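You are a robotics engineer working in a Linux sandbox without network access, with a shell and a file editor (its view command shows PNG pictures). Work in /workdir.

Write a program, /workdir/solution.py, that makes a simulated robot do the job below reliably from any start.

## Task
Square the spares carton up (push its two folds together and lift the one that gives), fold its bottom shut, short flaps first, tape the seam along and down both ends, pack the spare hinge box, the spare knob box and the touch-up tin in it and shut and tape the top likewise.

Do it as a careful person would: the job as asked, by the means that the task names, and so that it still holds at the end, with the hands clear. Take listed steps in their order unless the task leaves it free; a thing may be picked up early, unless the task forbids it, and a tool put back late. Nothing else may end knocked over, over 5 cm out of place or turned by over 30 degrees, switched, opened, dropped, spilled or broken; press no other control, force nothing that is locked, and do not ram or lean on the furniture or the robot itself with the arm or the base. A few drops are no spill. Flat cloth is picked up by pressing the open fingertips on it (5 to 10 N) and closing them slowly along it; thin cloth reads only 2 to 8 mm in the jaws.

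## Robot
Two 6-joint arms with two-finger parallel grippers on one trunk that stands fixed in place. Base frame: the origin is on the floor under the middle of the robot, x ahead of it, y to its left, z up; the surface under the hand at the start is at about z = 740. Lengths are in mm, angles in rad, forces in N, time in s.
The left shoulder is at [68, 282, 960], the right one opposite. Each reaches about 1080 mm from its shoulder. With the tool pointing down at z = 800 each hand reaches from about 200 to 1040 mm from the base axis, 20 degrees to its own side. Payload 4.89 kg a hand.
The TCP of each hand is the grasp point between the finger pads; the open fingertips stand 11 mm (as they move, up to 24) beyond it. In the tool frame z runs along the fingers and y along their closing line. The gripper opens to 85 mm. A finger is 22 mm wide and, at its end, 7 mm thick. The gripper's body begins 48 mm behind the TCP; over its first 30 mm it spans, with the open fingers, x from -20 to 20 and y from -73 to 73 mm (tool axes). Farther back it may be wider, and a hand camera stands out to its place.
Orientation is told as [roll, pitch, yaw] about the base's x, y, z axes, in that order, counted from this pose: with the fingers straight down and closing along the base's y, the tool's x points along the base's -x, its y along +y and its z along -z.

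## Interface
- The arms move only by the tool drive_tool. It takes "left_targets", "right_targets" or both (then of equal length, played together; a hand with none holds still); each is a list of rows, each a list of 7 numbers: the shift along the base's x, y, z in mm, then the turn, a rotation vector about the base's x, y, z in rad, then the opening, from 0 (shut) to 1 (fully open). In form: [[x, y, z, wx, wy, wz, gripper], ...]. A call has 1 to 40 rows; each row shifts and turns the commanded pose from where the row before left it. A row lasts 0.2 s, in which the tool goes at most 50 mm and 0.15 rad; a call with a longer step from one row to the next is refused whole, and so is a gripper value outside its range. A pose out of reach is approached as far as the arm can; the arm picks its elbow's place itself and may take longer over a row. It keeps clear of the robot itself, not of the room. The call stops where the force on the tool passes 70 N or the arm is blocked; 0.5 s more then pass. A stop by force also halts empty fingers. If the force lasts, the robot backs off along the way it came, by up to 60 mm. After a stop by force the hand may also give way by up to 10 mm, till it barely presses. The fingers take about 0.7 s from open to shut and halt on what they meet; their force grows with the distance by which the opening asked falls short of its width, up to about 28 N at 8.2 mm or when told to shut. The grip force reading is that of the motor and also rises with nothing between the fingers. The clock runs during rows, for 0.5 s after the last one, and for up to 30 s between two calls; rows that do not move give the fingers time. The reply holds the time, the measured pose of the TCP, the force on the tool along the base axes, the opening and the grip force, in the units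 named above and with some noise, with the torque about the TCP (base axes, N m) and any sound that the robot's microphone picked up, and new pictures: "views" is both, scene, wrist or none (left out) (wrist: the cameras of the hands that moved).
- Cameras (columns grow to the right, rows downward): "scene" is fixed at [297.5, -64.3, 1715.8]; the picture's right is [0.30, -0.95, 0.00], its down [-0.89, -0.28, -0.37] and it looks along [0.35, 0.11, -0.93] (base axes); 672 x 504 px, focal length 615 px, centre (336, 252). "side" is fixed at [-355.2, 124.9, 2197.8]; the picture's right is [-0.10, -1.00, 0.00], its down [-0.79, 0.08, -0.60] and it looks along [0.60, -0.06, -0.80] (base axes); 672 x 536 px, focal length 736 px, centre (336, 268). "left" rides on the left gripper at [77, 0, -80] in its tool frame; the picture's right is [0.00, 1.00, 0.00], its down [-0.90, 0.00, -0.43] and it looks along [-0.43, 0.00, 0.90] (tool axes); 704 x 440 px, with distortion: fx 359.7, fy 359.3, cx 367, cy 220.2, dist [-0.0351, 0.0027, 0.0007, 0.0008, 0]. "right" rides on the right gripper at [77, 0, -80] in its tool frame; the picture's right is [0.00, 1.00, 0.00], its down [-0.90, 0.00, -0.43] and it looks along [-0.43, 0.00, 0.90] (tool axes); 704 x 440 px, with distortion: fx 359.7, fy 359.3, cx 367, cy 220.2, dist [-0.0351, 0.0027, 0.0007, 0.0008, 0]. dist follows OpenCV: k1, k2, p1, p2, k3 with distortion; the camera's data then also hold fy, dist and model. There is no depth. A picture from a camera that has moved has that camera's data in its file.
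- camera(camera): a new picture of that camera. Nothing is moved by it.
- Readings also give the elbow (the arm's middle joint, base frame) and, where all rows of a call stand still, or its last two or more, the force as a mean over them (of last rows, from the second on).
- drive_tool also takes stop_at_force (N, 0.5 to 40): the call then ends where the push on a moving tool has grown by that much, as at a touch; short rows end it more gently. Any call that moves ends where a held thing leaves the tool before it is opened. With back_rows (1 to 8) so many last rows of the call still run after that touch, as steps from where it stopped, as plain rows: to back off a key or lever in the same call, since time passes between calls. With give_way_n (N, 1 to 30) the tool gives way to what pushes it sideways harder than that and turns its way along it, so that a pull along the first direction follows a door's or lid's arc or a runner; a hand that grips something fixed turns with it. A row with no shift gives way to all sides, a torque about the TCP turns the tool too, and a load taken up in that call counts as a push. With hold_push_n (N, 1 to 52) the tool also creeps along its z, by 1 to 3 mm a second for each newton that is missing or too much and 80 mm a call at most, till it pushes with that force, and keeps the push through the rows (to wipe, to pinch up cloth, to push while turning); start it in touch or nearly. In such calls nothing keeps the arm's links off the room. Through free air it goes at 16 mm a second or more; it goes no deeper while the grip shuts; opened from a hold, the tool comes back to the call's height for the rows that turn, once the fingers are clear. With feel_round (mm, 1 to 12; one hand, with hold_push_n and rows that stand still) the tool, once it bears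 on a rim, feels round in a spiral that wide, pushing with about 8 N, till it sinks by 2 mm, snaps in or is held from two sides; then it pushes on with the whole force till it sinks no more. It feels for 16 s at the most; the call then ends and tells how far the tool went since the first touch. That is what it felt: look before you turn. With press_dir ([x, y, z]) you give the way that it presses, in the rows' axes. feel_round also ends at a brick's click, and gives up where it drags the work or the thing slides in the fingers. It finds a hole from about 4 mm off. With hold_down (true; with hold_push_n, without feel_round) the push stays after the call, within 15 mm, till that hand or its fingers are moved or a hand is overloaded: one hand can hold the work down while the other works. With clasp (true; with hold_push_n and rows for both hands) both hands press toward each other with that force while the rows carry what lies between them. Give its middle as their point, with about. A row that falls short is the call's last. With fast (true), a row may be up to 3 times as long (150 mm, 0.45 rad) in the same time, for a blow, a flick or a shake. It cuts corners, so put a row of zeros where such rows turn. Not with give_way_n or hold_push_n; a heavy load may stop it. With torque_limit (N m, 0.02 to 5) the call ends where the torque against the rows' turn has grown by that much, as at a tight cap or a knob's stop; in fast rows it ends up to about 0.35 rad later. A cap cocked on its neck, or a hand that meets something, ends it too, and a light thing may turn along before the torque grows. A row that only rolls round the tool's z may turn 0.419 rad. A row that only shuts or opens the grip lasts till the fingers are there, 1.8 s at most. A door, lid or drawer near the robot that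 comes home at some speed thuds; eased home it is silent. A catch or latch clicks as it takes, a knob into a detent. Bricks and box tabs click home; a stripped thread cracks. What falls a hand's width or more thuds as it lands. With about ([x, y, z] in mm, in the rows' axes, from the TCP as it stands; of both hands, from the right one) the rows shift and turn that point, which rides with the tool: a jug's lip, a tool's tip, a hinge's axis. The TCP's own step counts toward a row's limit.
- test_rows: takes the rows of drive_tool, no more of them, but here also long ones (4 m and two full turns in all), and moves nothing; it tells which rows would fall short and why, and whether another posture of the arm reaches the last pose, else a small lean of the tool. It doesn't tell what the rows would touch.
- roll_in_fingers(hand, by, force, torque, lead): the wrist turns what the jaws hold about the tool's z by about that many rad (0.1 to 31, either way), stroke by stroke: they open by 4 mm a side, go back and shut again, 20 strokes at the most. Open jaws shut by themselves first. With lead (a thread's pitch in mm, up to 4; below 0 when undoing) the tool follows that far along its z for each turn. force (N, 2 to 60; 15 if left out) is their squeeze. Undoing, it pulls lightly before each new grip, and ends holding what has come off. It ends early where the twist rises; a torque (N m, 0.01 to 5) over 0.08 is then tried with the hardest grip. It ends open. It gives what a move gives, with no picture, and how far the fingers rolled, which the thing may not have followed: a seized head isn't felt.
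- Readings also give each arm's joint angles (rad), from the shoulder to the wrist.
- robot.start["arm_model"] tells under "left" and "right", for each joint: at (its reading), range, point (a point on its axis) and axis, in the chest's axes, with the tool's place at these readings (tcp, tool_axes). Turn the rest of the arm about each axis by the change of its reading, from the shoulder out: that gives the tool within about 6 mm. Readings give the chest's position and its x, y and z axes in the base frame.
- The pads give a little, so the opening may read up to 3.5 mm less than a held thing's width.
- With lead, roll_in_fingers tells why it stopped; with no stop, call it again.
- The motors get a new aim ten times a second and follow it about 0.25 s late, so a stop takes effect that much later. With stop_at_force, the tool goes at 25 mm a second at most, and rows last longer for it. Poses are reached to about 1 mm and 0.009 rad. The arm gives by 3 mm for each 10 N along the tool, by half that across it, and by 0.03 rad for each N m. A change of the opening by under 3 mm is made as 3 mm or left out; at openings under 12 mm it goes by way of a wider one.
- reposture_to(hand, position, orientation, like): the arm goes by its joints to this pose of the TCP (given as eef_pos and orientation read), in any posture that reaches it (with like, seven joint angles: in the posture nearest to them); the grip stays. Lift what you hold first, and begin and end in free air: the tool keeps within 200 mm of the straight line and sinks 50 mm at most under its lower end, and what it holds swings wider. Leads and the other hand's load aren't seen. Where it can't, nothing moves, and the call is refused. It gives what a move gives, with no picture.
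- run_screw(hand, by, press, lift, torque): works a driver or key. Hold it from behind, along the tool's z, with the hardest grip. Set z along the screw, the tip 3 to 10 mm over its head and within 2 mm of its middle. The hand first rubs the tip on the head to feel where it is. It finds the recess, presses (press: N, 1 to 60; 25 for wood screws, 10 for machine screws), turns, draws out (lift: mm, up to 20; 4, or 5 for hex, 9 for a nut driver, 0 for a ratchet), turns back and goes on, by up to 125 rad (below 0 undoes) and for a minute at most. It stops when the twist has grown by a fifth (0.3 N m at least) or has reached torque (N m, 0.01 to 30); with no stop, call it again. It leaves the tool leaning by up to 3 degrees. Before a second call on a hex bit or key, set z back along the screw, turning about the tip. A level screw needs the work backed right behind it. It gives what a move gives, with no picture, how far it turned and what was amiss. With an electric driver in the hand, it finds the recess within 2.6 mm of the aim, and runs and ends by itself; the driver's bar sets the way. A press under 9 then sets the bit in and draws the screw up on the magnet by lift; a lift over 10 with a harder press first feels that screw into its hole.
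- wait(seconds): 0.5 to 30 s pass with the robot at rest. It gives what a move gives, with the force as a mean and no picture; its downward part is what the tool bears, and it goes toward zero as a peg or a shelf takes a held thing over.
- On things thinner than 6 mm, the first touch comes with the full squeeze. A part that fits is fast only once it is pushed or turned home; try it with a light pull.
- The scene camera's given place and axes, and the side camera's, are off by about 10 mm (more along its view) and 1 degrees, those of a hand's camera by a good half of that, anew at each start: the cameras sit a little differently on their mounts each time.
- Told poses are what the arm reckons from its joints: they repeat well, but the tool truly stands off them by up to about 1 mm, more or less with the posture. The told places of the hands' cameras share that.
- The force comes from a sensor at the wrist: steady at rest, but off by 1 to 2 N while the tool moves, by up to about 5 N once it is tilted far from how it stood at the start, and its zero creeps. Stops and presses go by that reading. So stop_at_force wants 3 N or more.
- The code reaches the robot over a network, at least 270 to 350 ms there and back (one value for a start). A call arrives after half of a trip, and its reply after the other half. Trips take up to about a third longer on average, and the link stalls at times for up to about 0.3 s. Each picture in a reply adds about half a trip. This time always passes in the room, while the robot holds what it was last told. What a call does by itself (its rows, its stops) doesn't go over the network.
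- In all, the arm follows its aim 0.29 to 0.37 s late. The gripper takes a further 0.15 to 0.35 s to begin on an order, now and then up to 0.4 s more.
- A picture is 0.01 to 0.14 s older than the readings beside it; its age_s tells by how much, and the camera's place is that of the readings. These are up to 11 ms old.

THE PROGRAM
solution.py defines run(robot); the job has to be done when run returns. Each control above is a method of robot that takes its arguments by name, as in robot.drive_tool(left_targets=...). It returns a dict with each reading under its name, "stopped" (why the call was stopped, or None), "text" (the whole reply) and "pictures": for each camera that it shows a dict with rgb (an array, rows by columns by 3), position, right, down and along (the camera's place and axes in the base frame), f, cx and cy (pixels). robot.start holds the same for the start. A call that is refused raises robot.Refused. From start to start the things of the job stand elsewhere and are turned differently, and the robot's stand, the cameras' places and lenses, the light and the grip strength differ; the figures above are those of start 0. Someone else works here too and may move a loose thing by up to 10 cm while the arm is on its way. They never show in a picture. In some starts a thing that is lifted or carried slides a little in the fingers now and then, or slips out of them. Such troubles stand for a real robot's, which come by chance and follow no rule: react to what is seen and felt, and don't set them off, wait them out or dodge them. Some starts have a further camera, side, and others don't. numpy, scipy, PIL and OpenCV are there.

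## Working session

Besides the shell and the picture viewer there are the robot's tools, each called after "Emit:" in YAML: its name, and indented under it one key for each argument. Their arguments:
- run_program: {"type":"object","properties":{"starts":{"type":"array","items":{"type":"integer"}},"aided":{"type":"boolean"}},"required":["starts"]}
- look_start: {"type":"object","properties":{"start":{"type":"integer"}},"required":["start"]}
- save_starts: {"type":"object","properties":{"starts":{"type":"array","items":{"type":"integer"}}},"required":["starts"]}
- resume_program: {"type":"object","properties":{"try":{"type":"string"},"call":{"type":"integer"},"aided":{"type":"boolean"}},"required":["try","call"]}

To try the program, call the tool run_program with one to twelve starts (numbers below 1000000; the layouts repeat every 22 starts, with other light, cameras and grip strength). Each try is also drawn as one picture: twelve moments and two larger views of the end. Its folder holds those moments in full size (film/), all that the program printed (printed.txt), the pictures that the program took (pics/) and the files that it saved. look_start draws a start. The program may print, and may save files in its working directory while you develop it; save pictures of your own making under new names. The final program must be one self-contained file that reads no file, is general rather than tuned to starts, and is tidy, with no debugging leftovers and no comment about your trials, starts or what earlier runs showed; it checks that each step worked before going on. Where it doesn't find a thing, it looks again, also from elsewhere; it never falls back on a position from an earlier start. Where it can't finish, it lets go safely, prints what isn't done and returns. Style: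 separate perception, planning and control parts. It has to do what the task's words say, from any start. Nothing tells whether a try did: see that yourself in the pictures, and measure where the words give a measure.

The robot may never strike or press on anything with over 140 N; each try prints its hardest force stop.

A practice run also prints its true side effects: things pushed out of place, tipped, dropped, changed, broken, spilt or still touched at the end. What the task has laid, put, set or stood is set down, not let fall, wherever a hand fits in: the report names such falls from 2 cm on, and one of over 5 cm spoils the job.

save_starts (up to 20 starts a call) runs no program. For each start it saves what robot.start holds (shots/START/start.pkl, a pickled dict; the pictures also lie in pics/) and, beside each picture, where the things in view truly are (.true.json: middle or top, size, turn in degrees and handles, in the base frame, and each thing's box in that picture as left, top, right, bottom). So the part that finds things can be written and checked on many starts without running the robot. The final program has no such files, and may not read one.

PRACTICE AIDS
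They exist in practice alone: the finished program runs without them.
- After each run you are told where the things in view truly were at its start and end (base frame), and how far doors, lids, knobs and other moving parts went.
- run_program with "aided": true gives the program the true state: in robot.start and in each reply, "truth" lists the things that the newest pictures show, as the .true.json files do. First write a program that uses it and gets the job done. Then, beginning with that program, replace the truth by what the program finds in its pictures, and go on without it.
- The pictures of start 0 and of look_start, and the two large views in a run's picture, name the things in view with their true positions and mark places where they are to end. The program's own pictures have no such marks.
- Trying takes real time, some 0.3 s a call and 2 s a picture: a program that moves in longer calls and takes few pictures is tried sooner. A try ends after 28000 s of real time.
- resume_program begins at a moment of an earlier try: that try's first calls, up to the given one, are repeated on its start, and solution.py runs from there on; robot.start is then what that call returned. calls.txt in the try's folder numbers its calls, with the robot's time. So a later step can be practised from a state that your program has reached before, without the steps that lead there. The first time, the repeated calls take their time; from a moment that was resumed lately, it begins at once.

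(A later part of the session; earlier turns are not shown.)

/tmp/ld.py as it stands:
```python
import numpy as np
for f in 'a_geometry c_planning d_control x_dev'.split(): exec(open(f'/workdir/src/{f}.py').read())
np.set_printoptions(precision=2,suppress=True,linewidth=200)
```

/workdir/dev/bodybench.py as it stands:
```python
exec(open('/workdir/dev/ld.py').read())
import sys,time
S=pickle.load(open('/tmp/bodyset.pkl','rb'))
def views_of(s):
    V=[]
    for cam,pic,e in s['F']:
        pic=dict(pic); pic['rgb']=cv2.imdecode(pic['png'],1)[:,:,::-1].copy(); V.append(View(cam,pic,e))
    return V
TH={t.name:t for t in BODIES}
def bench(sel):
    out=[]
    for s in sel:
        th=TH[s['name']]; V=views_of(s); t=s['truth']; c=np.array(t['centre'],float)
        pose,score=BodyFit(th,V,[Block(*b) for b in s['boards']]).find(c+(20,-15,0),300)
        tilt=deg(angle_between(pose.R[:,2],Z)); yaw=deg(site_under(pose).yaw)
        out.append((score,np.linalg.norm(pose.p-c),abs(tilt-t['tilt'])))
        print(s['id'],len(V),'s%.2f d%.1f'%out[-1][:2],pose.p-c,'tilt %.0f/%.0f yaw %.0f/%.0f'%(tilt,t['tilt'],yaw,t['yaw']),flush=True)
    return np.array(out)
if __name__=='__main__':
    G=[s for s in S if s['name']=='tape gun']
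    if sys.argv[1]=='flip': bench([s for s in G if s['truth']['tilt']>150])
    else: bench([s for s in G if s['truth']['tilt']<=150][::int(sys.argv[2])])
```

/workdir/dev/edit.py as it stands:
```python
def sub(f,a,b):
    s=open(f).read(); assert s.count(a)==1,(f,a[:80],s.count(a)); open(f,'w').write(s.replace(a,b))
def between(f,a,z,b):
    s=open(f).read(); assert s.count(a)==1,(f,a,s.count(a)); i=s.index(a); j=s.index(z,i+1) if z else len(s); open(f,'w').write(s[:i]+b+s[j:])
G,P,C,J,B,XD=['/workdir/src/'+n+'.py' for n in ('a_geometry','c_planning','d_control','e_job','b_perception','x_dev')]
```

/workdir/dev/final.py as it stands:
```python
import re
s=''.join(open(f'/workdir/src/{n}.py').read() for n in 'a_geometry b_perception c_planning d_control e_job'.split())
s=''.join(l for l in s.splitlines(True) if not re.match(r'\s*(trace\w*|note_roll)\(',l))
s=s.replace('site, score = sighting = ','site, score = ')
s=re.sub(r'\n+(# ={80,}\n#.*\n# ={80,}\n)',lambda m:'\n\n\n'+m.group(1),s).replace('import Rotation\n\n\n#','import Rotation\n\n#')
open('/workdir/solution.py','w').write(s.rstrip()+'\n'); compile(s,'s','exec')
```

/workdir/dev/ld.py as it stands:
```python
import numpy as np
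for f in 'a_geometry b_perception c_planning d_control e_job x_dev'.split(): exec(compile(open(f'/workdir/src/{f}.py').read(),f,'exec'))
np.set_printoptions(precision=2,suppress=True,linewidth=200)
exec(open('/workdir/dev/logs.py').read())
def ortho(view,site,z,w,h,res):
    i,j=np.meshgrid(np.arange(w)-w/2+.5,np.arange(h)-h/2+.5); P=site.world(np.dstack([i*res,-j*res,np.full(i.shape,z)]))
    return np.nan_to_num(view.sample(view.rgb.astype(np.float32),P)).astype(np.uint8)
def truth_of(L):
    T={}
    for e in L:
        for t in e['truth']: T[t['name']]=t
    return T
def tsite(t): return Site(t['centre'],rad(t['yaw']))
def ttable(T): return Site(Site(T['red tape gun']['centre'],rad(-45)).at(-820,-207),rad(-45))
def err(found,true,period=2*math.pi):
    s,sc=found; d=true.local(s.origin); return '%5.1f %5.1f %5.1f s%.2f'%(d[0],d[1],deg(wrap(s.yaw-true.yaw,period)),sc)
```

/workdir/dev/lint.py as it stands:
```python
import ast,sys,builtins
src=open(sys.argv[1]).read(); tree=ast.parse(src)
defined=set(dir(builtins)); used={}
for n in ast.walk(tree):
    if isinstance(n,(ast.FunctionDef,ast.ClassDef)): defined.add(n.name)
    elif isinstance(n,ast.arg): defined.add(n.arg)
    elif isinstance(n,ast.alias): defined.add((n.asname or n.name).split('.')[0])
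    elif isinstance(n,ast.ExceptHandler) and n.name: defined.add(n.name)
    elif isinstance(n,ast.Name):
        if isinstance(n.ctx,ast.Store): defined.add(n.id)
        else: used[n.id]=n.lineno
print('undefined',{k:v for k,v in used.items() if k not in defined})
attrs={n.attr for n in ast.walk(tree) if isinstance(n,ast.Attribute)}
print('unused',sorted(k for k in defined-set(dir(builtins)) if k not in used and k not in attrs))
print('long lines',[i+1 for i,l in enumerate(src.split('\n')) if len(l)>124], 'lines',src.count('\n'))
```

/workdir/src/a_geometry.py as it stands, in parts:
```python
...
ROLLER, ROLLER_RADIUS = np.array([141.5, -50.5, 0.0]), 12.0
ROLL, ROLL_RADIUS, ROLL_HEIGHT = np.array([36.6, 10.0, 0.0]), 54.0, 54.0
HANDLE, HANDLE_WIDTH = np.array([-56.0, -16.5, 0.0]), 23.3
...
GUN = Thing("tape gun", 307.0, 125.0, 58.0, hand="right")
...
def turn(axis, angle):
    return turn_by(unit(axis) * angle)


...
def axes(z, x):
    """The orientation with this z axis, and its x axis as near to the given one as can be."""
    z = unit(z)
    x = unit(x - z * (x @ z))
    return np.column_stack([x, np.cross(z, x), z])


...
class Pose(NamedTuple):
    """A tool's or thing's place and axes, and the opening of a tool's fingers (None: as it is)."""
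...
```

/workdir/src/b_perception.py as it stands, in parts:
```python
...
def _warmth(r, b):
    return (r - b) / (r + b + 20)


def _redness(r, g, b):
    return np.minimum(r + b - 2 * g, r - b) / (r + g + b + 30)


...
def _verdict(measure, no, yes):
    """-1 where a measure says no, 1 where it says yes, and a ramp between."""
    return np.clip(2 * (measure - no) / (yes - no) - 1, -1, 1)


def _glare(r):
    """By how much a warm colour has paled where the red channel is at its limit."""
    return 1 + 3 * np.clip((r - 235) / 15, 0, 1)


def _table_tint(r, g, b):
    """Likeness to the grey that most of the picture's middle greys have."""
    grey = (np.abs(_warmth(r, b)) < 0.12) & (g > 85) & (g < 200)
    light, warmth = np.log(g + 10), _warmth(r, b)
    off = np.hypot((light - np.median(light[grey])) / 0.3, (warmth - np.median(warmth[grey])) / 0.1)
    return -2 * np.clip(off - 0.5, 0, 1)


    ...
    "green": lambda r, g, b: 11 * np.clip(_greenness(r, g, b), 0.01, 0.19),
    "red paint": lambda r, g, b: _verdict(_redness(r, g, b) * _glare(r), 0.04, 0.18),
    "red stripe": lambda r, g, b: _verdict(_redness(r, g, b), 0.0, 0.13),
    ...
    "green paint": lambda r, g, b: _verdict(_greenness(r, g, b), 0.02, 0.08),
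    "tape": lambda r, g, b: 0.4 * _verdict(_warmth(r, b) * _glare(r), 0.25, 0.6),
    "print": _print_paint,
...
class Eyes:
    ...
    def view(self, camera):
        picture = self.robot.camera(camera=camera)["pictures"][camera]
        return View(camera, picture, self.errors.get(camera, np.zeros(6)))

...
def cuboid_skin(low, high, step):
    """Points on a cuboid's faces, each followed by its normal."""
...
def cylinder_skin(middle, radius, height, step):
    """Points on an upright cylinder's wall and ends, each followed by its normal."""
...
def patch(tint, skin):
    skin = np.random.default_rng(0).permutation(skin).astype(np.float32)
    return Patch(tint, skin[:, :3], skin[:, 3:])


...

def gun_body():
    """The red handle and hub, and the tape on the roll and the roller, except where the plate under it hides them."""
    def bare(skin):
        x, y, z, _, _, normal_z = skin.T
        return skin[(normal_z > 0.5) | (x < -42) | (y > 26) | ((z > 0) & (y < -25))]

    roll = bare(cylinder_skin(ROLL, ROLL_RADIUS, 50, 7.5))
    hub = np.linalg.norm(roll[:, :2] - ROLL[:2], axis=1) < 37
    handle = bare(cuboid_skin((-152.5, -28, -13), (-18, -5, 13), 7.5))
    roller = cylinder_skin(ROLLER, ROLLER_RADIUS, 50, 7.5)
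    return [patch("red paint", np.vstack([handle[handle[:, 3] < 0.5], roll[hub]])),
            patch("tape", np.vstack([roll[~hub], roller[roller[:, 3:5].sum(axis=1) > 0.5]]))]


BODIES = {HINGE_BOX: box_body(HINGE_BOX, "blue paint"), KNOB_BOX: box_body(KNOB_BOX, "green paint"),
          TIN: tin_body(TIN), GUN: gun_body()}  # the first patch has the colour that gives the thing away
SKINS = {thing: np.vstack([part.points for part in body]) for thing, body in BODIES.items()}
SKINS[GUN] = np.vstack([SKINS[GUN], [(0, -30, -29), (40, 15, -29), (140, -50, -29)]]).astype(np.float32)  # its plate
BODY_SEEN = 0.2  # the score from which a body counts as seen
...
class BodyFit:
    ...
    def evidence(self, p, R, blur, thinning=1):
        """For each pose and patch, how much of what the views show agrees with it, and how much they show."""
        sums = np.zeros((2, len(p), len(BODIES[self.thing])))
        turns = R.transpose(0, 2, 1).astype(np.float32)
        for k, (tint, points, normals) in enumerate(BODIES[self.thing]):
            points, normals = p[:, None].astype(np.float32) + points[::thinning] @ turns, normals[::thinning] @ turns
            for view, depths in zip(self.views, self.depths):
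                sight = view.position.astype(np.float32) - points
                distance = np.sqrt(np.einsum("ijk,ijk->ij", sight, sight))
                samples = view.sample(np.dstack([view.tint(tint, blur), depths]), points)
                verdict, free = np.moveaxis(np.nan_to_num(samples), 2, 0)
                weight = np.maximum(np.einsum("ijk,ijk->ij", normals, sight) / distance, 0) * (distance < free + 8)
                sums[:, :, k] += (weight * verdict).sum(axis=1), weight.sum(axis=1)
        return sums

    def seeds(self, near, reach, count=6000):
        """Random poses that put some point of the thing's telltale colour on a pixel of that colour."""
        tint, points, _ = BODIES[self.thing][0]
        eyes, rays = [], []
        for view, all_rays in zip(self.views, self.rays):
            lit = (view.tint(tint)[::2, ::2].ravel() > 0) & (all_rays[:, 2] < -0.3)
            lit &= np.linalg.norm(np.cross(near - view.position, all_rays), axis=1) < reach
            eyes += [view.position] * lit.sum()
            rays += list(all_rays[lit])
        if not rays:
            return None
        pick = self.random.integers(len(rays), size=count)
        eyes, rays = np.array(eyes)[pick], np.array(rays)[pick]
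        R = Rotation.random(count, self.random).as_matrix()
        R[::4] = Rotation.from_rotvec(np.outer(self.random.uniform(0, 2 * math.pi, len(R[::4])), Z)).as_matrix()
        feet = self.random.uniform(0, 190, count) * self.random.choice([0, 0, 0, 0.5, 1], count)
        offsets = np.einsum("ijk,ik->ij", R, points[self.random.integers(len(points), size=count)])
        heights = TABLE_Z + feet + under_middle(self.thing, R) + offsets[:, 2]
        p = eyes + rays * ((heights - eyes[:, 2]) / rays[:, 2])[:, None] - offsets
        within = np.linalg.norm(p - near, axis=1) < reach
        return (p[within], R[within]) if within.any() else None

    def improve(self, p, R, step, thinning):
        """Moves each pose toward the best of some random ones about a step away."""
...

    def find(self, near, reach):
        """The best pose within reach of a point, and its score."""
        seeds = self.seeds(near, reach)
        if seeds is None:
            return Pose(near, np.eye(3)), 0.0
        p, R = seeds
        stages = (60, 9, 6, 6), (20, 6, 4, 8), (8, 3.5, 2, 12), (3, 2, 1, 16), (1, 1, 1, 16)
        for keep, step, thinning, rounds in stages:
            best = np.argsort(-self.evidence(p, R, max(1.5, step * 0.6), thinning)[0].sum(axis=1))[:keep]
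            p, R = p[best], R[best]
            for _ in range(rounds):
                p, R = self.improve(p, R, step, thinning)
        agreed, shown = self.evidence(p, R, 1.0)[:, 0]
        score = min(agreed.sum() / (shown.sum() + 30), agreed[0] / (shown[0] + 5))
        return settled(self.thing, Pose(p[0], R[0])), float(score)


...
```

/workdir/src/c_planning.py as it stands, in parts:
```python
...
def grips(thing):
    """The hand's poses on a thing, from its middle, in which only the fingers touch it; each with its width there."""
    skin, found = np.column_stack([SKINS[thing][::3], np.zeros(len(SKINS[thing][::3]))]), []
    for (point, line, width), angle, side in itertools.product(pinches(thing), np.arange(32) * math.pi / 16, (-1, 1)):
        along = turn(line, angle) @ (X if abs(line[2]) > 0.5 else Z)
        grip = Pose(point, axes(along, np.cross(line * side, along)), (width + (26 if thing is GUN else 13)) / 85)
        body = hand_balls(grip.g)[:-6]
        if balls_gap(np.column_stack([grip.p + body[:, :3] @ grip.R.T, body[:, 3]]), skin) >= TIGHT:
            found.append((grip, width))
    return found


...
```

View /workdir/v/a.png

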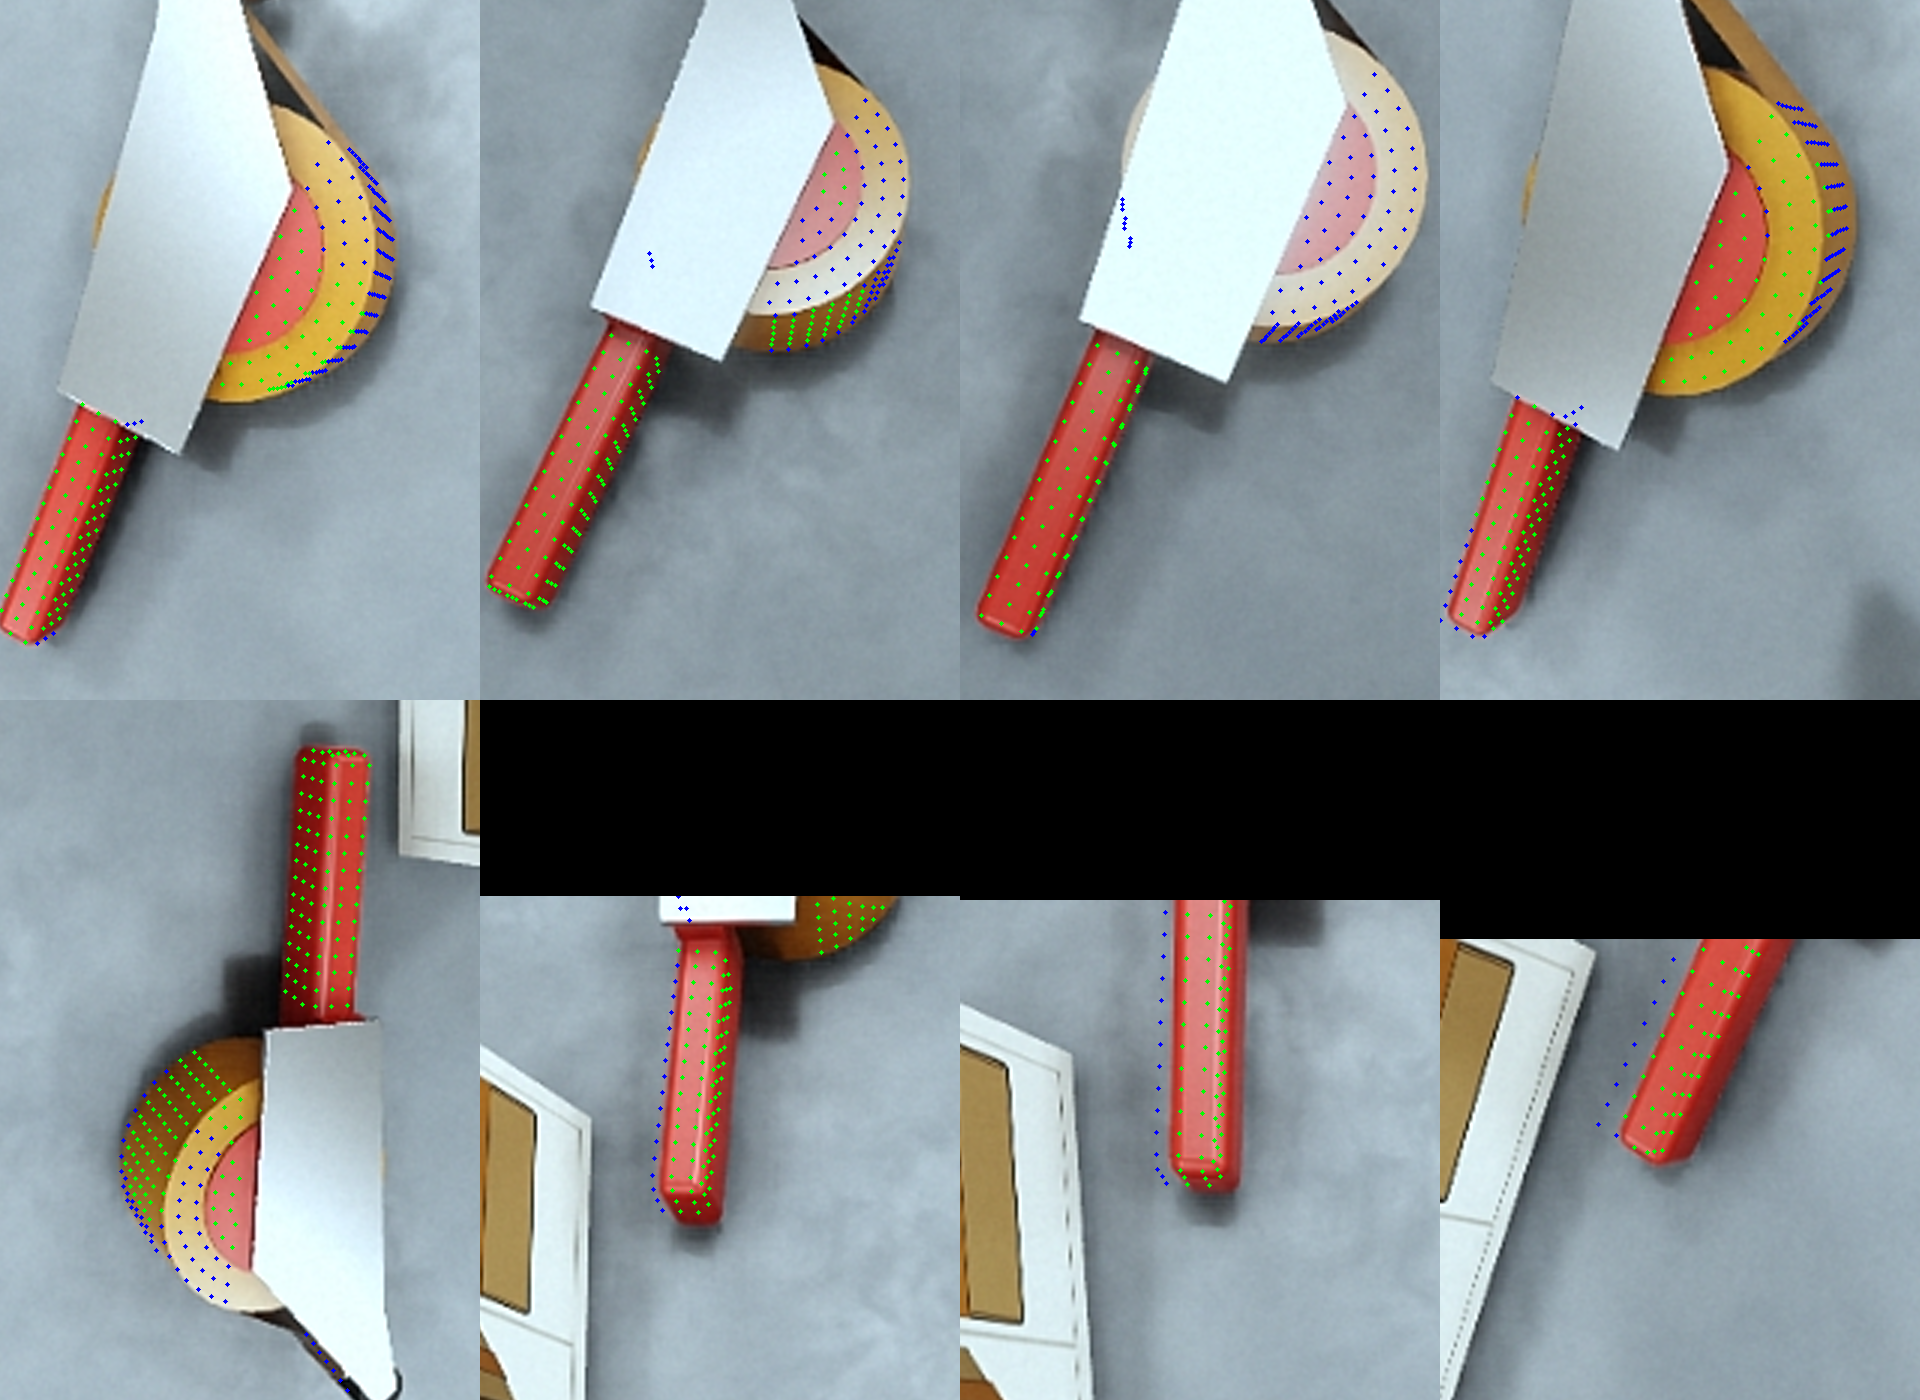

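```bash
cd /workdir; cat > /tmp/e3.py <<'EOF'
exec(open('/workdir/dev/edit.py').read())
between(B,'def _glare(r):','def _table_tint','''def _glare(g):
    """By how much a warm colour has paled where the light gleams on it."""
    return 1 + 2 * np.clip((g - 120) / 60, 0, 1)


def _tape_paint(r, g, b):
    """Likeness to the roll's deep amber; card, and tape that gleams, speak neither for nor against it."""
    return 0.2 * (_verdict(_warmth(r, b) * _glare(g), 0.0, 0.2) + _verdict(_warmth(r, b), 0.25, 0.55))


''')
sub(B,'''_redness(r, g, b) * _glare(r)''','''_redness(r, g, b) * _glare(g)''')
sub(B,'''lambda r, g, b: 0.4 * _verdict(_warmth(r, b) * _glare(r), 0.25, 0.6),''','''_tape_paint,''')
EOF
python3 /tmp/e3.py; python3 dev/bodybench.py flip
```

```text
050_start189:442 4 s0.41 d23.0 [ 5.14  3.87 22.03] tilt 136/176 yaw -67/-69
050_start189:450 4 s0.55 d1.7 [ 0.81  1.22 -0.87] tilt 176/175 yaw -70/-70
050_start189:458 4 s0.55 d3.8 [-3.05 -1.57  1.73] tilt 179/174 yaw -69/-72
050_start189:466 4 s0.53 d1.7 [1.11 1.18 0.41] tilt 175/176 yaw -72/-73
050_start189:474 4 s0.44 d80.6 [-3.89 19.8  78.09] tilt 81/174 yaw -82/-73
050_start189:512 4 s0.51 d2.3 [-0.65  0.71  2.04] tilt 175/175 yaw -79/-80
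050_start189:520 4 s0.78 d193.7 [ -4.93 193.3   10.78] tilt 153/176 yaw 101/-81
050_start189:536 4 s0.80 d195.4 [ -6.67 195.28  -1.37] tilt 177/176 yaw 102/-78
050_start189:552 4 s0.81 d194.2 [-28.55 191.87   8.85] tilt 154/174 yaw 108/-73
050_start189:568 4 s0.81 d193.9 [-45.28 188.32   9.91] tilt 155/175 yaw 114/-68
050_start189:584 4 s0.62 d5.6 [0.47 0.42 5.55] tilt 172/176 yaw -63/-63
050_start189:607 4 s0.58 d81.7 [-33.26   8.53  74.16] tilt 136/175 yaw -57/-49
050_start189:615 4 s0.70 d197.1 [-100.15  169.73    1.41] tilt 172/176 yaw 130/-50
050_start189:624 4 s0.69 d195.4 [-103.51  165.74    3.25] tilt 173/174 yaw 130/-52
050_start189:632 4 s0.52 d2.9 [ 2.45  1.38 -0.49] tilt 176/176 yaw -51/-52
050_start189:640 4 s0.51 d46.4 [16.59 19.9  38.51] tilt 20/174 yaw -53/-50
050_start189:678 4 s0.56 d2.1 [-0.33  0.15 -2.06] tilt 176/174 yaw -35/-34
050_start189:686 4 s0.67 d192.8 [-137.59  135.1    -1.4 ] tilt 179/176 yaw 144/-32
```

```bash
cd /workdir; cat > /tmp/e4.py <<'EOF'
exec(open('/workdir/dev/edit.py').read())
between(B,'    def find(self, near, reach):','        agreed, shown =','''    def refine(self, p, R, *stages):
        """In each stage keeps so many of the best poses, and improves them with such steps for so many rounds."""
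        for keep, step, thinning, rounds in stages:
            best = np.argsort(-self.evidence(p, R, max(1.5, step * 0.6), thinning)[0].sum(axis=1))[:keep]
            p, R = p[best], R[best]
            for _ in range(rounds):
                p, R = self.improve(p, R, step, thinning)
        return p, R

    def with_twins(self, p, R):
        """The poses, also rolled by quarter turns and turned end for end, in which much of the thing looks the same."""
        pivot = np.array([-92.0, *HANDLE[1:]]) if self.thing is GUN else 0 * X
        twins = np.concatenate([R @ turn(Z, half * math.pi) @ turn(X, quarter * math.pi / 2)
                                for half in range(2) for quarter in range(4)])
        return np.tile(p + R @ pivot, (8, 1)) - twins @ pivot, twins

    def find(self, near, reach):
        """The best pose within reach of a point, and its score."""
        seeds = self.seeds(near, reach)
        if seeds is None:
            return Pose(near, np.eye(3)), 0.0
        rough = self.refine(*seeds, (60, 9, 6, 6), (20, 6, 4, 8), (3, 3.5, 2, 8))
        p, R = self.refine(*self.with_twins(*rough), (24, 5, 4, 6), (8, 3.5, 2, 10), (3, 2, 1, 16), (1, 1, 1, 16))
''')
sub(B,'''        feet = self.random''','''        R[1::8] = R[::8] @ turn(X, math.pi)
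        feet = self.random''')
EOF
python3 /tmp/e4.py; time python3 dev/bodybench.py flip
```

```text
050_start189:442 4 s0.58 d1.8 [-0.64 -0.18 -1.67] tilt 178/176 yaw -67/-69
050_start189:450 4 s0.55 d1.6 [ 0.62  1.19 -0.88] tilt 176/175 yaw -70/-70
050_start189:458 4 s0.55 d3.2 [-2.61 -1.79  0.37] tilt 179/174 yaw -69/-72
050_start189:466 4 s0.52 d1.6 [0.89 1.37 0.24] tilt 175/176 yaw -72/-73
050_start189:474 4 s0.46 d69.8 [-0.29 16.68 67.79] tilt 81/174 yaw -80/-73
050_start189:512 4 s0.50 d1.4 [-1.09  0.64 -0.65] tilt 176/175 yaw -79/-80
050_start189:520 4 s0.59 d2.1 [ 1.14 -1.34 -1.21] tilt 177/176 yaw -79/-81
050_start189:536 4 s0.57 d1.5 [ 1.34 -0.18 -0.75] tilt 175/176 yaw -78/-78
050_start189:552 4 s0.57 d2.2 [-0.41 -0.53 -2.07] tilt 176/174 yaw -73/-73
050_start189:568 4 s0.58 d1.7 [ 0.   -1.16 -1.21] tilt 176/175 yaw -68/-68
050_start189:584 4 s0.62 d1.9 [-0.12 -1.48 -1.24] tilt 176/176 yaw -63/-63
050_start189:607 4 s0.61 d1.5 [ 1.3   0.66 -0.35] tilt 176/175 yaw -46/-49
050_start189:615 4 s0.45 d0.6 [0.2  0.38 0.39] tilt 175/176 yaw -49/-50
050_start189:624 4 s0.63 d1.9 [-1.71 -0.19  0.74] tilt 177/174 yaw -49/-52
050_start189:632 4 s0.52 d3.1 [ 2.66  1.16 -1.12] tilt 176/176 yaw -51/-52
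050_start189:640 4 s0.69 d2.3 [-0.26 -2.22 -0.68] tilt 178/174 yaw -50/-50
050_start189:678 4 s0.56 d2.3 [-0.67 -0.22 -2.24] tilt 176/174 yaw -35/-34
050_start189:686 4 s0.56 d2.1 [ 1.35 -0.36 -1.63] tilt 178/176 yaw -33/-32
real	1m29.022s
user	1m54.228s
sys	0m1.073s
```

```bash
cd /workdir; cat > /tmp/t42.py <<'EOF'
exec(open('/workdir/dev/bodybench.py').read().split("if __name__")[0])
if sys.argv[1]=='gun': bench([s for s in S if s['name']=='tape gun' and s['truth']['tilt']<=150][::2])
else: bench([s for s in S if s['name']!='tape gun'][::2])
EOF
export OMP_NUM_THREADS=1 OPENBLAS_NUM_THREADS=1; (python3 /tmp/t42.py gun > /tmp/o1.txt &) ; python3 /tmp/t42.py it > /tmp/o2.txt; awk '{d=substr($4,2)+0; s=substr($3,2)+0; if (d>4 || s<0.35) print}' /tmp/o1.txt; echo; awk '{d=substr($4,2)+0; s=substr($3,2)+0; if (d>4 || s<0.3) print}' /tmp/o2.txt; wc -l /tmp/o1.txt /tmp/o2.txt
```

```text
047_start102:216 4 s0.48 d8.4 [-4.05  3.61 -6.44] tilt 93/90 yaw 101/99
047_start102:250 4 s0.44 d11.5 [-10.18   2.35  -4.78] tilt 102/90 yaw 105/98
049_start157:208 4 s0.44 d9.4 [-8.02  0.83 -4.9 ] tilt 99/90 yaw 138/134
049_start157:380 4 s0.71 d4.2 [-3.81  1.58 -0.68] tilt 4/0 yaw -96/-94
049_start161:433 4 s0.52 d5.5 [ 2.77 -2.44 -4.03] tilt 90/90 yaw -67/-66

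047_start106:494 4 s0.14 d3.1 [-0.15 -0.87 -2.95] tilt 0/0 yaw -127/-126
047_start106:510 4 s0.14 d2.9 [ 0.12 -1.34 -2.55] tilt 0/0 yaw -127/-126
047_start108:373 4 s0.15 d4.0 [ 0.22 -0.34 -4.  ] tilt 0/0 yaw -142/-141
047_start108:389 4 s0.22 d4.3 [ 1.54 -0.85 -3.87] tilt 0/0 yaw -142/-141
047_start108:414 4 s0.14 d3.0 [ 0.27 -0.37 -3.  ] tilt 0/0 yaw -141/-140
047_start108:430 4 s0.21 d3.0 [ 0.14 -1.05 -2.79] tilt 0/0 yaw -141/-140
047_start108:572 4 s-0.01 d316.0 [195.77 147.69 199.31] tilt 106/0 yaw -52/-147
047_start108:618 4 s-0.65 d336.9 [ 168.98 -193.89  217.6 ] tilt 18/0 yaw -133/-147
047_start108:633 2 s0.00 d25.0 [ 20. -15.   0.] tilt 0/0 yaw 0/-147
047_start108:657 4 s0.00 d317.4 [200.02 150.54 195.14] tilt 92/0 yaw -47/-147
047_start108:701 4 s0.00 d299.2 [140.82 126.52 231.73] tilt 98/0 yaw -44/-147
047_start108:738 4 s0.00 d25.0 [ 20. -15.   0.] tilt 0/0 yaw 0/-147
047_start108:761 4 s-0.16 d299.6 [144.2  121.64 232.69] tilt 91/0 yaw -40/-147
047_start108:813 4 s-0.14 d313.0 [195.45 141.12 199.7 ] tilt 99/0 yaw -77/-147
049_start160:385 4 s-0.80 d78.0 [-44.4  -55.4   32.39] tilt 0/0 yaw -124/-156
049_start160:433 4 s-0.80 d78.5 [-44.61 -55.91  32.3 ] tilt 0/0 yaw -116/-156
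049_start160:481 4 s-0.75 d81.6 [-45.14 -56.62  37.59] tilt 168/0 yaw -127/-156
049_start160:529 4 s-0.80 d78.2 [-44.53 -55.39  32.59] tilt 0/0 yaw -123/-156
049_start169:469 4 s-0.76 d113.0 [-62.37 -86.68  36.96] tilt 168/0 yaw -128/37
049_start169:513 4 s-0.80 d110.3 [-61.57 -85.54  32.66] tilt 0/0 yaw -117/37
049_start169:554 1 s0.00 d25.0 [ 20. -15.   0.] tilt 0/0 yaw 0/37
049_start169:573 4 s-0.80 d112.2 [-62.76 -87.13  32.7 ] tilt 0/0 yaw -120/37
049_start169:617 4 s-0.81 d111.1 [-62.17 -86.21  32.42] tilt 0/0 yaw -132/37
049_start170:379 4 s-0.76 d102.2 [-52.44 -81.3   32.85] tilt 0/0 yaw -113/85
049_start170:428 4 s-0.78 d103.7 [-53.35 -82.76  32.58] tilt 0/0 yaw -106/85
049_start170:477 4 s-0.76 d101.7 [-52.04 -81.22  32.36] tilt 0/0 yaw -111/85
049_start170:526 4 s-0.77 d102.2 [-52.34 -81.51  32.66] tilt 0/0 yaw -112/85
  40 /tmp/o1.txt
  70 /tmp/o2.txt
 110 total
```

```bash
cd /workdir; cat > /tmp/e5.py <<'EOF'
exec(open('/workdir/dev/edit.py').read())
between(B,'def gun_body():','BODIES =','''def gun_body():
    """The red handle and hub, and the tape on the roll and the roller."""
    roll = cylinder_skin(ROLL, ROLL_RADIUS, 50, 7.5)
    hub = np.linalg.norm(roll[:, :2] - ROLL[:2], axis=1) < 37
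    handle = cuboid_skin((-152.5, -28, -13), (-18, -5, 13), 7.5)
    roller = cylinder_skin(ROLLER, ROLLER_RADIUS, 50, 7.5)
    return [patch("red paint", np.vstack([handle[handle[:, 3] < 0.5], roll[hub]])),
            patch("tape", np.vstack([roll[~hub], roller[roller[:, 3:5].sum(axis=1) > 0.5]]))]


def behind_plate(eyes, points):
    """Whether the plate under the tape gun hides each of its points from each eye; both are given from its middle."""
    sight = eyes[:, None] - points
    x, y, _ = np.moveaxis(points + sight * ((-GUN.height / 2 - points[:, 2]) / sight[..., 2])[..., None], 2, 0)
    return (eyes[:, 2:] < -GUN.height / 2) & (x > -40) & (y > -44) & (y < np.minimum(26, 84 - 0.84 * x))


''')
sub(B,'''        for k, (tint, points, normals) in enumerate(BODIES[self.thing]):
            points, normals = p[:, None].astype(np.float32) + points[::thinning] @ turns, normals[::thinning] @ turns
''','''        for k, (tint, skin, normals) in enumerate(BODIES[self.thing]):
            points, normals = p[:, None].astype(np.float32) + skin[::thinning] @ turns, normals[::thinning] @ turns
''')
sub(B,'''                sums[:, :, k] +=''','''                if self.thing is GUN:
                    eyes = np.einsum("ijk,ik->ij", turns, (view.position - p).astype(np.float32))
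                    weight *= ~behind_plate(eyes, skin[::thinning])
                sums[:, :, k] +=''')
EOF
python3 /tmp/e5.py; export OMP_NUM_THREADS=1 OPENBLAS_NUM_THREADS=1; (python3 /tmp/t42.py gun > /tmp/o1.txt &) ; time python3 dev/bodybench.py flip; sleep 150;  awk '{d=substr($4,2)+0; s=substr($3,2)+0; if (d>3 || s<0.4) print}' /tmp/o1.txt; wc -l /tmp/o1.txt
```

```text
050_start189:442 4 s0.58 d1.8 [-0.63  0.4  -1.64] tilt 178/176 yaw -68/-69
050_start189:450 4 s0.56 d1.6 [ 1.08  0.28 -1.08] tilt 176/175 yaw -70/-70
050_start189:458 4 s0.55 d3.4 [-2.85 -0.61  1.71] tilt 177/174 yaw -69/-72
050_start189:466 4 s0.53 d1.4 [ 1.22  0.5  -0.33] tilt 175/176 yaw -72/-73
050_start189:474 4 s0.52 d1.8 [ 0.97  0.64 -1.35] tilt 177/174 yaw -73/-73
050_start189:512 4 s0.50 d1.6 [-1.2  -0.16 -1.08] tilt 176/175 yaw -79/-80
050_start189:520 4 s0.58 d1.9 [ 1.07 -1.11 -1.09] tilt 176/176 yaw -80/-81
050_start189:536 4 s0.56 d1.5 [ 1.33  0.11 -0.79] tilt 175/176 yaw -78/-78
050_start189:552 4 s0.56 d2.2 [-0.7  -0.49 -2.06] tilt 176/174 yaw -73/-73
050_start189:568 4 s0.56 d1.4 [-0.1  -0.59 -1.25] tilt 176/175 yaw -68/-68
050_start189:584 4 s0.61 d1.6 [-0.4  -0.73 -1.36] tilt 177/176 yaw -63/-63
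050_start189:607 4 s0.60 d0.7 [-0.04  0.7  -0.21] tilt 175/175 yaw -46/-49
050_start189:615 4 s0.48 d1.4 [ 1.36  0.32 -0.23] tilt 175/176 yaw -49/-50
050_start189:624 4 s0.63 d2.0 [-1.45  0.45 -1.36] tilt 177/174 yaw -49/-52
050_start189:632 4 s0.52 d3.0 [ 2.55  1.23 -0.87] tilt 176/176 yaw -51/-52
050_start189:640 4 s0.70 d11.6 [-2.82  0.42 11.21] tilt 171/174 yaw -50/-50
050_start189:678 4 s0.56 d2.5 [-0.68  0.13 -2.42] tilt 177/174 yaw -35/-34
050_start189:686 4 s0.56 d1.8 [ 0.2   1.05 -1.5 ] tilt 178/176 yaw -32/-32
049_start157:380 4 s0.66 d3.7 [-3.14  1.76 -0.64] tilt 3/0 yaw -95/-94
049_start161:433 4 s0.52 d3.6 [ 1.98 -0.83 -2.83] tilt 90/90 yaw -66/-66
37 /tmp/o1.txt
real	3m37.736s
user	2m40.006s
sys	0m2.170s
```

```bash
cd /workdir; cat > /tmp/e6.py <<'EOF'
exec(open('/workdir/dev/edit.py').read())
sub(P,'''        grip = Pose(point, axes(along, np.cross(line * side, along)), (width + (26 if thing is GUN else 13)) / 85)
''','''        spare = 13 if thing is not GUN else 40 if width == HANDLE_WIDTH else 26
        grip = Pose(point, axes(along, np.cross(line * side, along)), (width + spare) / 85)
''')
EOF
export OMP_NUM_THREADS=1 OPENBLAS_NUM_THREADS=1; cat /tmp/t12.py; (timeout 250 python3 /tmp/t12.py 13 3 > /tmp/o3.txt 2>&1 &); sleep 5; python3 /tmp/e6.py; timeout 250 python3 /tmp/t12.py 13 3 > /tmp/o4.txt 2>&1; sleep 3; cat /tmp/o3.txt; echo; cat /tmp/o4.txt
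```

```text
exec(open('/workdir/dev/lay.py').read())
import sys
def chain(thing,pose,sc,r,arms,gun):
    out=''; table=sc.table
    for k in range(6):
        t0=time.time(); near=gun_rest(gun); bl=sc.blocks_but(thing); bo=sc.boards_but(thing); h=thing.hand
        flat=pose.R[2,2]>0.7
        if flat and can_take(thing,site_under(pose),bl):
            try:
                g=gun_grasp_pose(site_under(pose)); r.put(arms,left=seam_hold_pose(sc.places[CARTON],HALF_OPEN),right=g.moved(Z*GUN_CARRY).opened(0)); arms.loads[h]=GUN_LOAD
                arms.carry(h,staging_poses(table,sc.places[CARTON],190)[0]); out+=' take '+r.stat()
            except Trouble as e: out+=' TROUBLE %s'%e
            del arms.loads[h]; return out+' OK'
        res=plan_rescue(thing,pose,spare_spots(thing,sc.table,near,bl),bl,bo)
        if not res:
            way=plan_drag(thing,pose,table,bl,bo)
            if not way: return out+' NONE %.0fs'%(time.time()-t0)+(' dragpose' if flat and gun_drag_pose(site_under(pose)) else '')
            d=way[2].p-way[1].p; out+=' | drag%s %.0fs'%(np.int_(d@table.R)[:2],time.time()-t0); pose=pose.moved(d); continue
        g=res.way_in[-1]; rest=res.release.then(pose.inverse().then(g).inverse())
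        r.put(arms,left=rest_pose('left').opened(1),right=rest_pose('right').opened(1)); r.put(arms,**{h:g.moved(Z*max(res.way_in[0].p[2]-g.p[2]-25,55))})
        arms.loads[h]=thing_balls(thing,g.inverse().then(pose)); d='lean%.0f w%.0f'%(deg(angle_between(g.R[:,2],-Z)),res.width)
        try: arms.carry(h,res.release.moved(Z*70))
        except Trouble as e: d+=' TROUBLE %s'%e
        del arms.loads[h]; out+=' | '+d+' '+r.stat()+' %.0fs'%(time.time()-t0)
        pose=flat_pose(GUN,site_under(rest)) if rest.R[2,2]>.7 else rest
    return out+' LOOP'
for k in map(int,sys.argv[1:]):
    rng=np.random.default_rng(k)
    T,table,gun=layout(k); r=FakeRobot(); arms=Arms(r); sc=Scout(arms,None); sc.set_table(table); A,Bs=choose_sites(table)
    if "carton leaflet" in T: arms.blocks.update(leaflet_blocks(tsite(T["carton leaflet"]),(6,8)))
    sc.places[CARTON]=Bs; sc.carton_form=UPTURNED_SHUT; arms.blocks[CARTON]=carton_block(Bs,UPTURNED_SHUT); s_c=table.local(Bs.origin)[0]
    for name,up in [('flat',Z)]*6+[('flip',-Z)]*3+[('E3',GUN_STANDING),('E1',unit((.117,.99,0))),('E2',unit((.33,-.94,0)))]:
        yaw=rng.uniform(0,6.28); R=turn(Z,yaw)@turn_onto(up+1e-4,Z); xy=(rng.uniform(s_c+290,s_c+600),rng.uniform(70,260)); pose=Pose(table.at(*xy,under_middle(GUN,R)),R)
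        print(k,name,np.int_(xy),'%.0f'%deg(wrap(yaw)),'far%.0f'%np.linalg.norm((pose.p-RIGHT_BASE)[:2]),chain(GUN,pose,sc,r,arms,gun),flush=True)
13 flat [835 224] -49 far994  | lean45 w23 20/101 1s take 14/74 OK
<clear [100]>13 flat [593 249] 94 far869  take 16/174 OK
13 flat [570 242] -139 far851  | lean0 w23 33/124 1s take 12/74 OK
13 flat [658 224] -6 far882  | lean45 w23 13/101 0s take 14/74 OK
13 flat [705 225] 30 far911  take 10/74 OK
13 flat [730  92] 147 far826  | lean0 w23 22/124 1s take 12/74 OK
<NOLEVEL>13 flip [724 117] -67 far840  | lean22 w23 63/431 18s | lean57 w23 18/201 1s take 14/74 OK
<NOLEVEL>13 flip [873 172] -81 far985  | drag[-129    0] 11s | lean22 w23 65/439 10s | lean57 w23 18/201 1s take 14/74 OK
<NOLEVEL>13 flip [877  75] -95 far925  | lean22 w23 59/292 7s | lean50 w23 18/231 1s take 14/74 OK
13 E3 [869  92] -144 far929  | lean28 w54 10/177 20s | lean65 w23 26/197 1s take 14/74 OK
13 E1 [740 207] 80 far918  | lean18 w54 14/181 0s take 14/74 OK
13 E2 [739  79] -161 far824  | lean19 w54 32/182 7s take 8/74 OK
3 flat [623 222] 31 far830  take 8/74 OK
3 flat [579 152] -151 far748  | lean11 w23 31/122 0s take 14/74 OK
3 flat [599 209] 172 far805  | lean0 w23 29/164 0s take 14/74 OK
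3 flat [671 168] 41 far823  take 9/74 OK
3 flat [731 210] 155 far896  | lean11 w23 19/122 1s take 11/74 OK
3 flat [638 193] -16 far818  | lean23 w23 15/118 0s take 15/74 OK
3 flip [640  70] -109 far734  | lean11 w23 21/212 12s | lean57 w23 18/212 9s | lean57 w23 18/201 0s take 15/74 OK
3 flip [642 129] -10 far776  | lean45 w23 20/212 1s | lean57 w23 18/201 0s take 15/74 OK
3 flip [731 159] -39 far861  | lean11 w23 22/235 3s | lean50 w23 18/231 1s take 15/74 OK
3 E3 [559 204] -82 far776  | lean17 w54 22/181 2s take 9/74 OK
3 E1 [578 195] 135 far781  | lean5 w54 19/192 0s take 15/74 OK
3 E2 [614 189] -25 far799  | lean53 w54 16/142 1s take 10/74 OK

13 flat [835 224] -49 far994  | lean45 w23 20/101 2s take 14/74 OK
<clear [100]>13 flat [593 249] 94 far869  take 16/174 OK
13 flat [570 242] -139 far851  | lean0 w23 33/124 2s take 12/74 OK
13 flat [658 224] -6 far882  | lean45 w23 13/101 0s take 14/74 OK
13 flat [705 225] 30 far911  take 10/74 OK
13 flat [730  92] 147 far826  | lean0 w23 22/124 2s take 12/74 OK
<NOLEVEL>13 flip [724 117] -67 far840  | lean22 w23 63/431 16s | lean57 w23 18/201 1s take 14/74 OK
<NOLEVEL>13 flip [873 172] -81 far985  | drag[-129    0] 12s | lean22 w23 65/438 13s | lean57 w23 18/201 1s take 14/74 OK
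<NOLEVEL>13 flip [877  75] -95 far925  | lean22 w23 59/292 8s | lean50 w23 18/231 1s take 14/74 OK
13 E3 [869  92] -144 far929  | lean28 w54 10/177 19s | lean65 w23 26/197 1s take 14/74 OK
13 E1 [740 207] 80 far918  | lean18 w54 14/181 0s take 14/74 OK
13 E2 [739  79] -161 far824  | lean19 w54 32/182 7s take 8/74 OK
3 flat [623 222] 31 far830  take 8/74 OK
3 flat [579 152] -151 far748  | lean11 w23 31/122 0s take 14/74 OK
3 flat [599 209] 172 far805  | lean0 w23 29/164 0s take 14/74 OK
3 flat [671 168] 41 far823  take 9/74 OK
3 flat [731 210] 155 far896  | lean11 w23 19/122 1s take 11/74 OK
3 flat [638 193] -16 far818  | lean23 w23 15/118 0s take 15/74 OK
3 flip [640  70] -109 far734  | lean11 w23 21/212 13s | lean57 w23 18/212 8s | lean57 w23 18/201 0s take 15/74 OK
3 flip [642 129] -10 far776  | lean45 w23 20/212 1s | lean57 w23 18/201 0s take 15/74 OK
3 flip [731 159] -39 far861  | lean11 w23 22/235 3s | lean50 w23 18/231 0s take 15/74 OK
3 E3 [559 204] -82 far776  | lean17 w54 22/181 2s take 9/74 OK
3 E1 [578 195] 135 far781  | lean5 w54 19/192 1s take 15/74 OK
3 E2 [614 189] -25 far799  | lean53 w54 16/142 1s take 10/74 OK
```

```bash
cd /workdir; python3 dev/final.py && python3 dev/lint.py solution.py; awk 'length>120' solution.py; wc solution.py; grep -n "trace\|truth" solution.py; rm -rf src_ctx10; cp -r src src_ctx10; cp solution.py solution_051.py; df -h /workdir | tail -1
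```

```text
undefined {}
unused ['_', '__init__', 'run']
long lines [] lines 2825
  2825  16114 132528 solution.py
/dev/vda        252G  6.8G   75G   9% /
```

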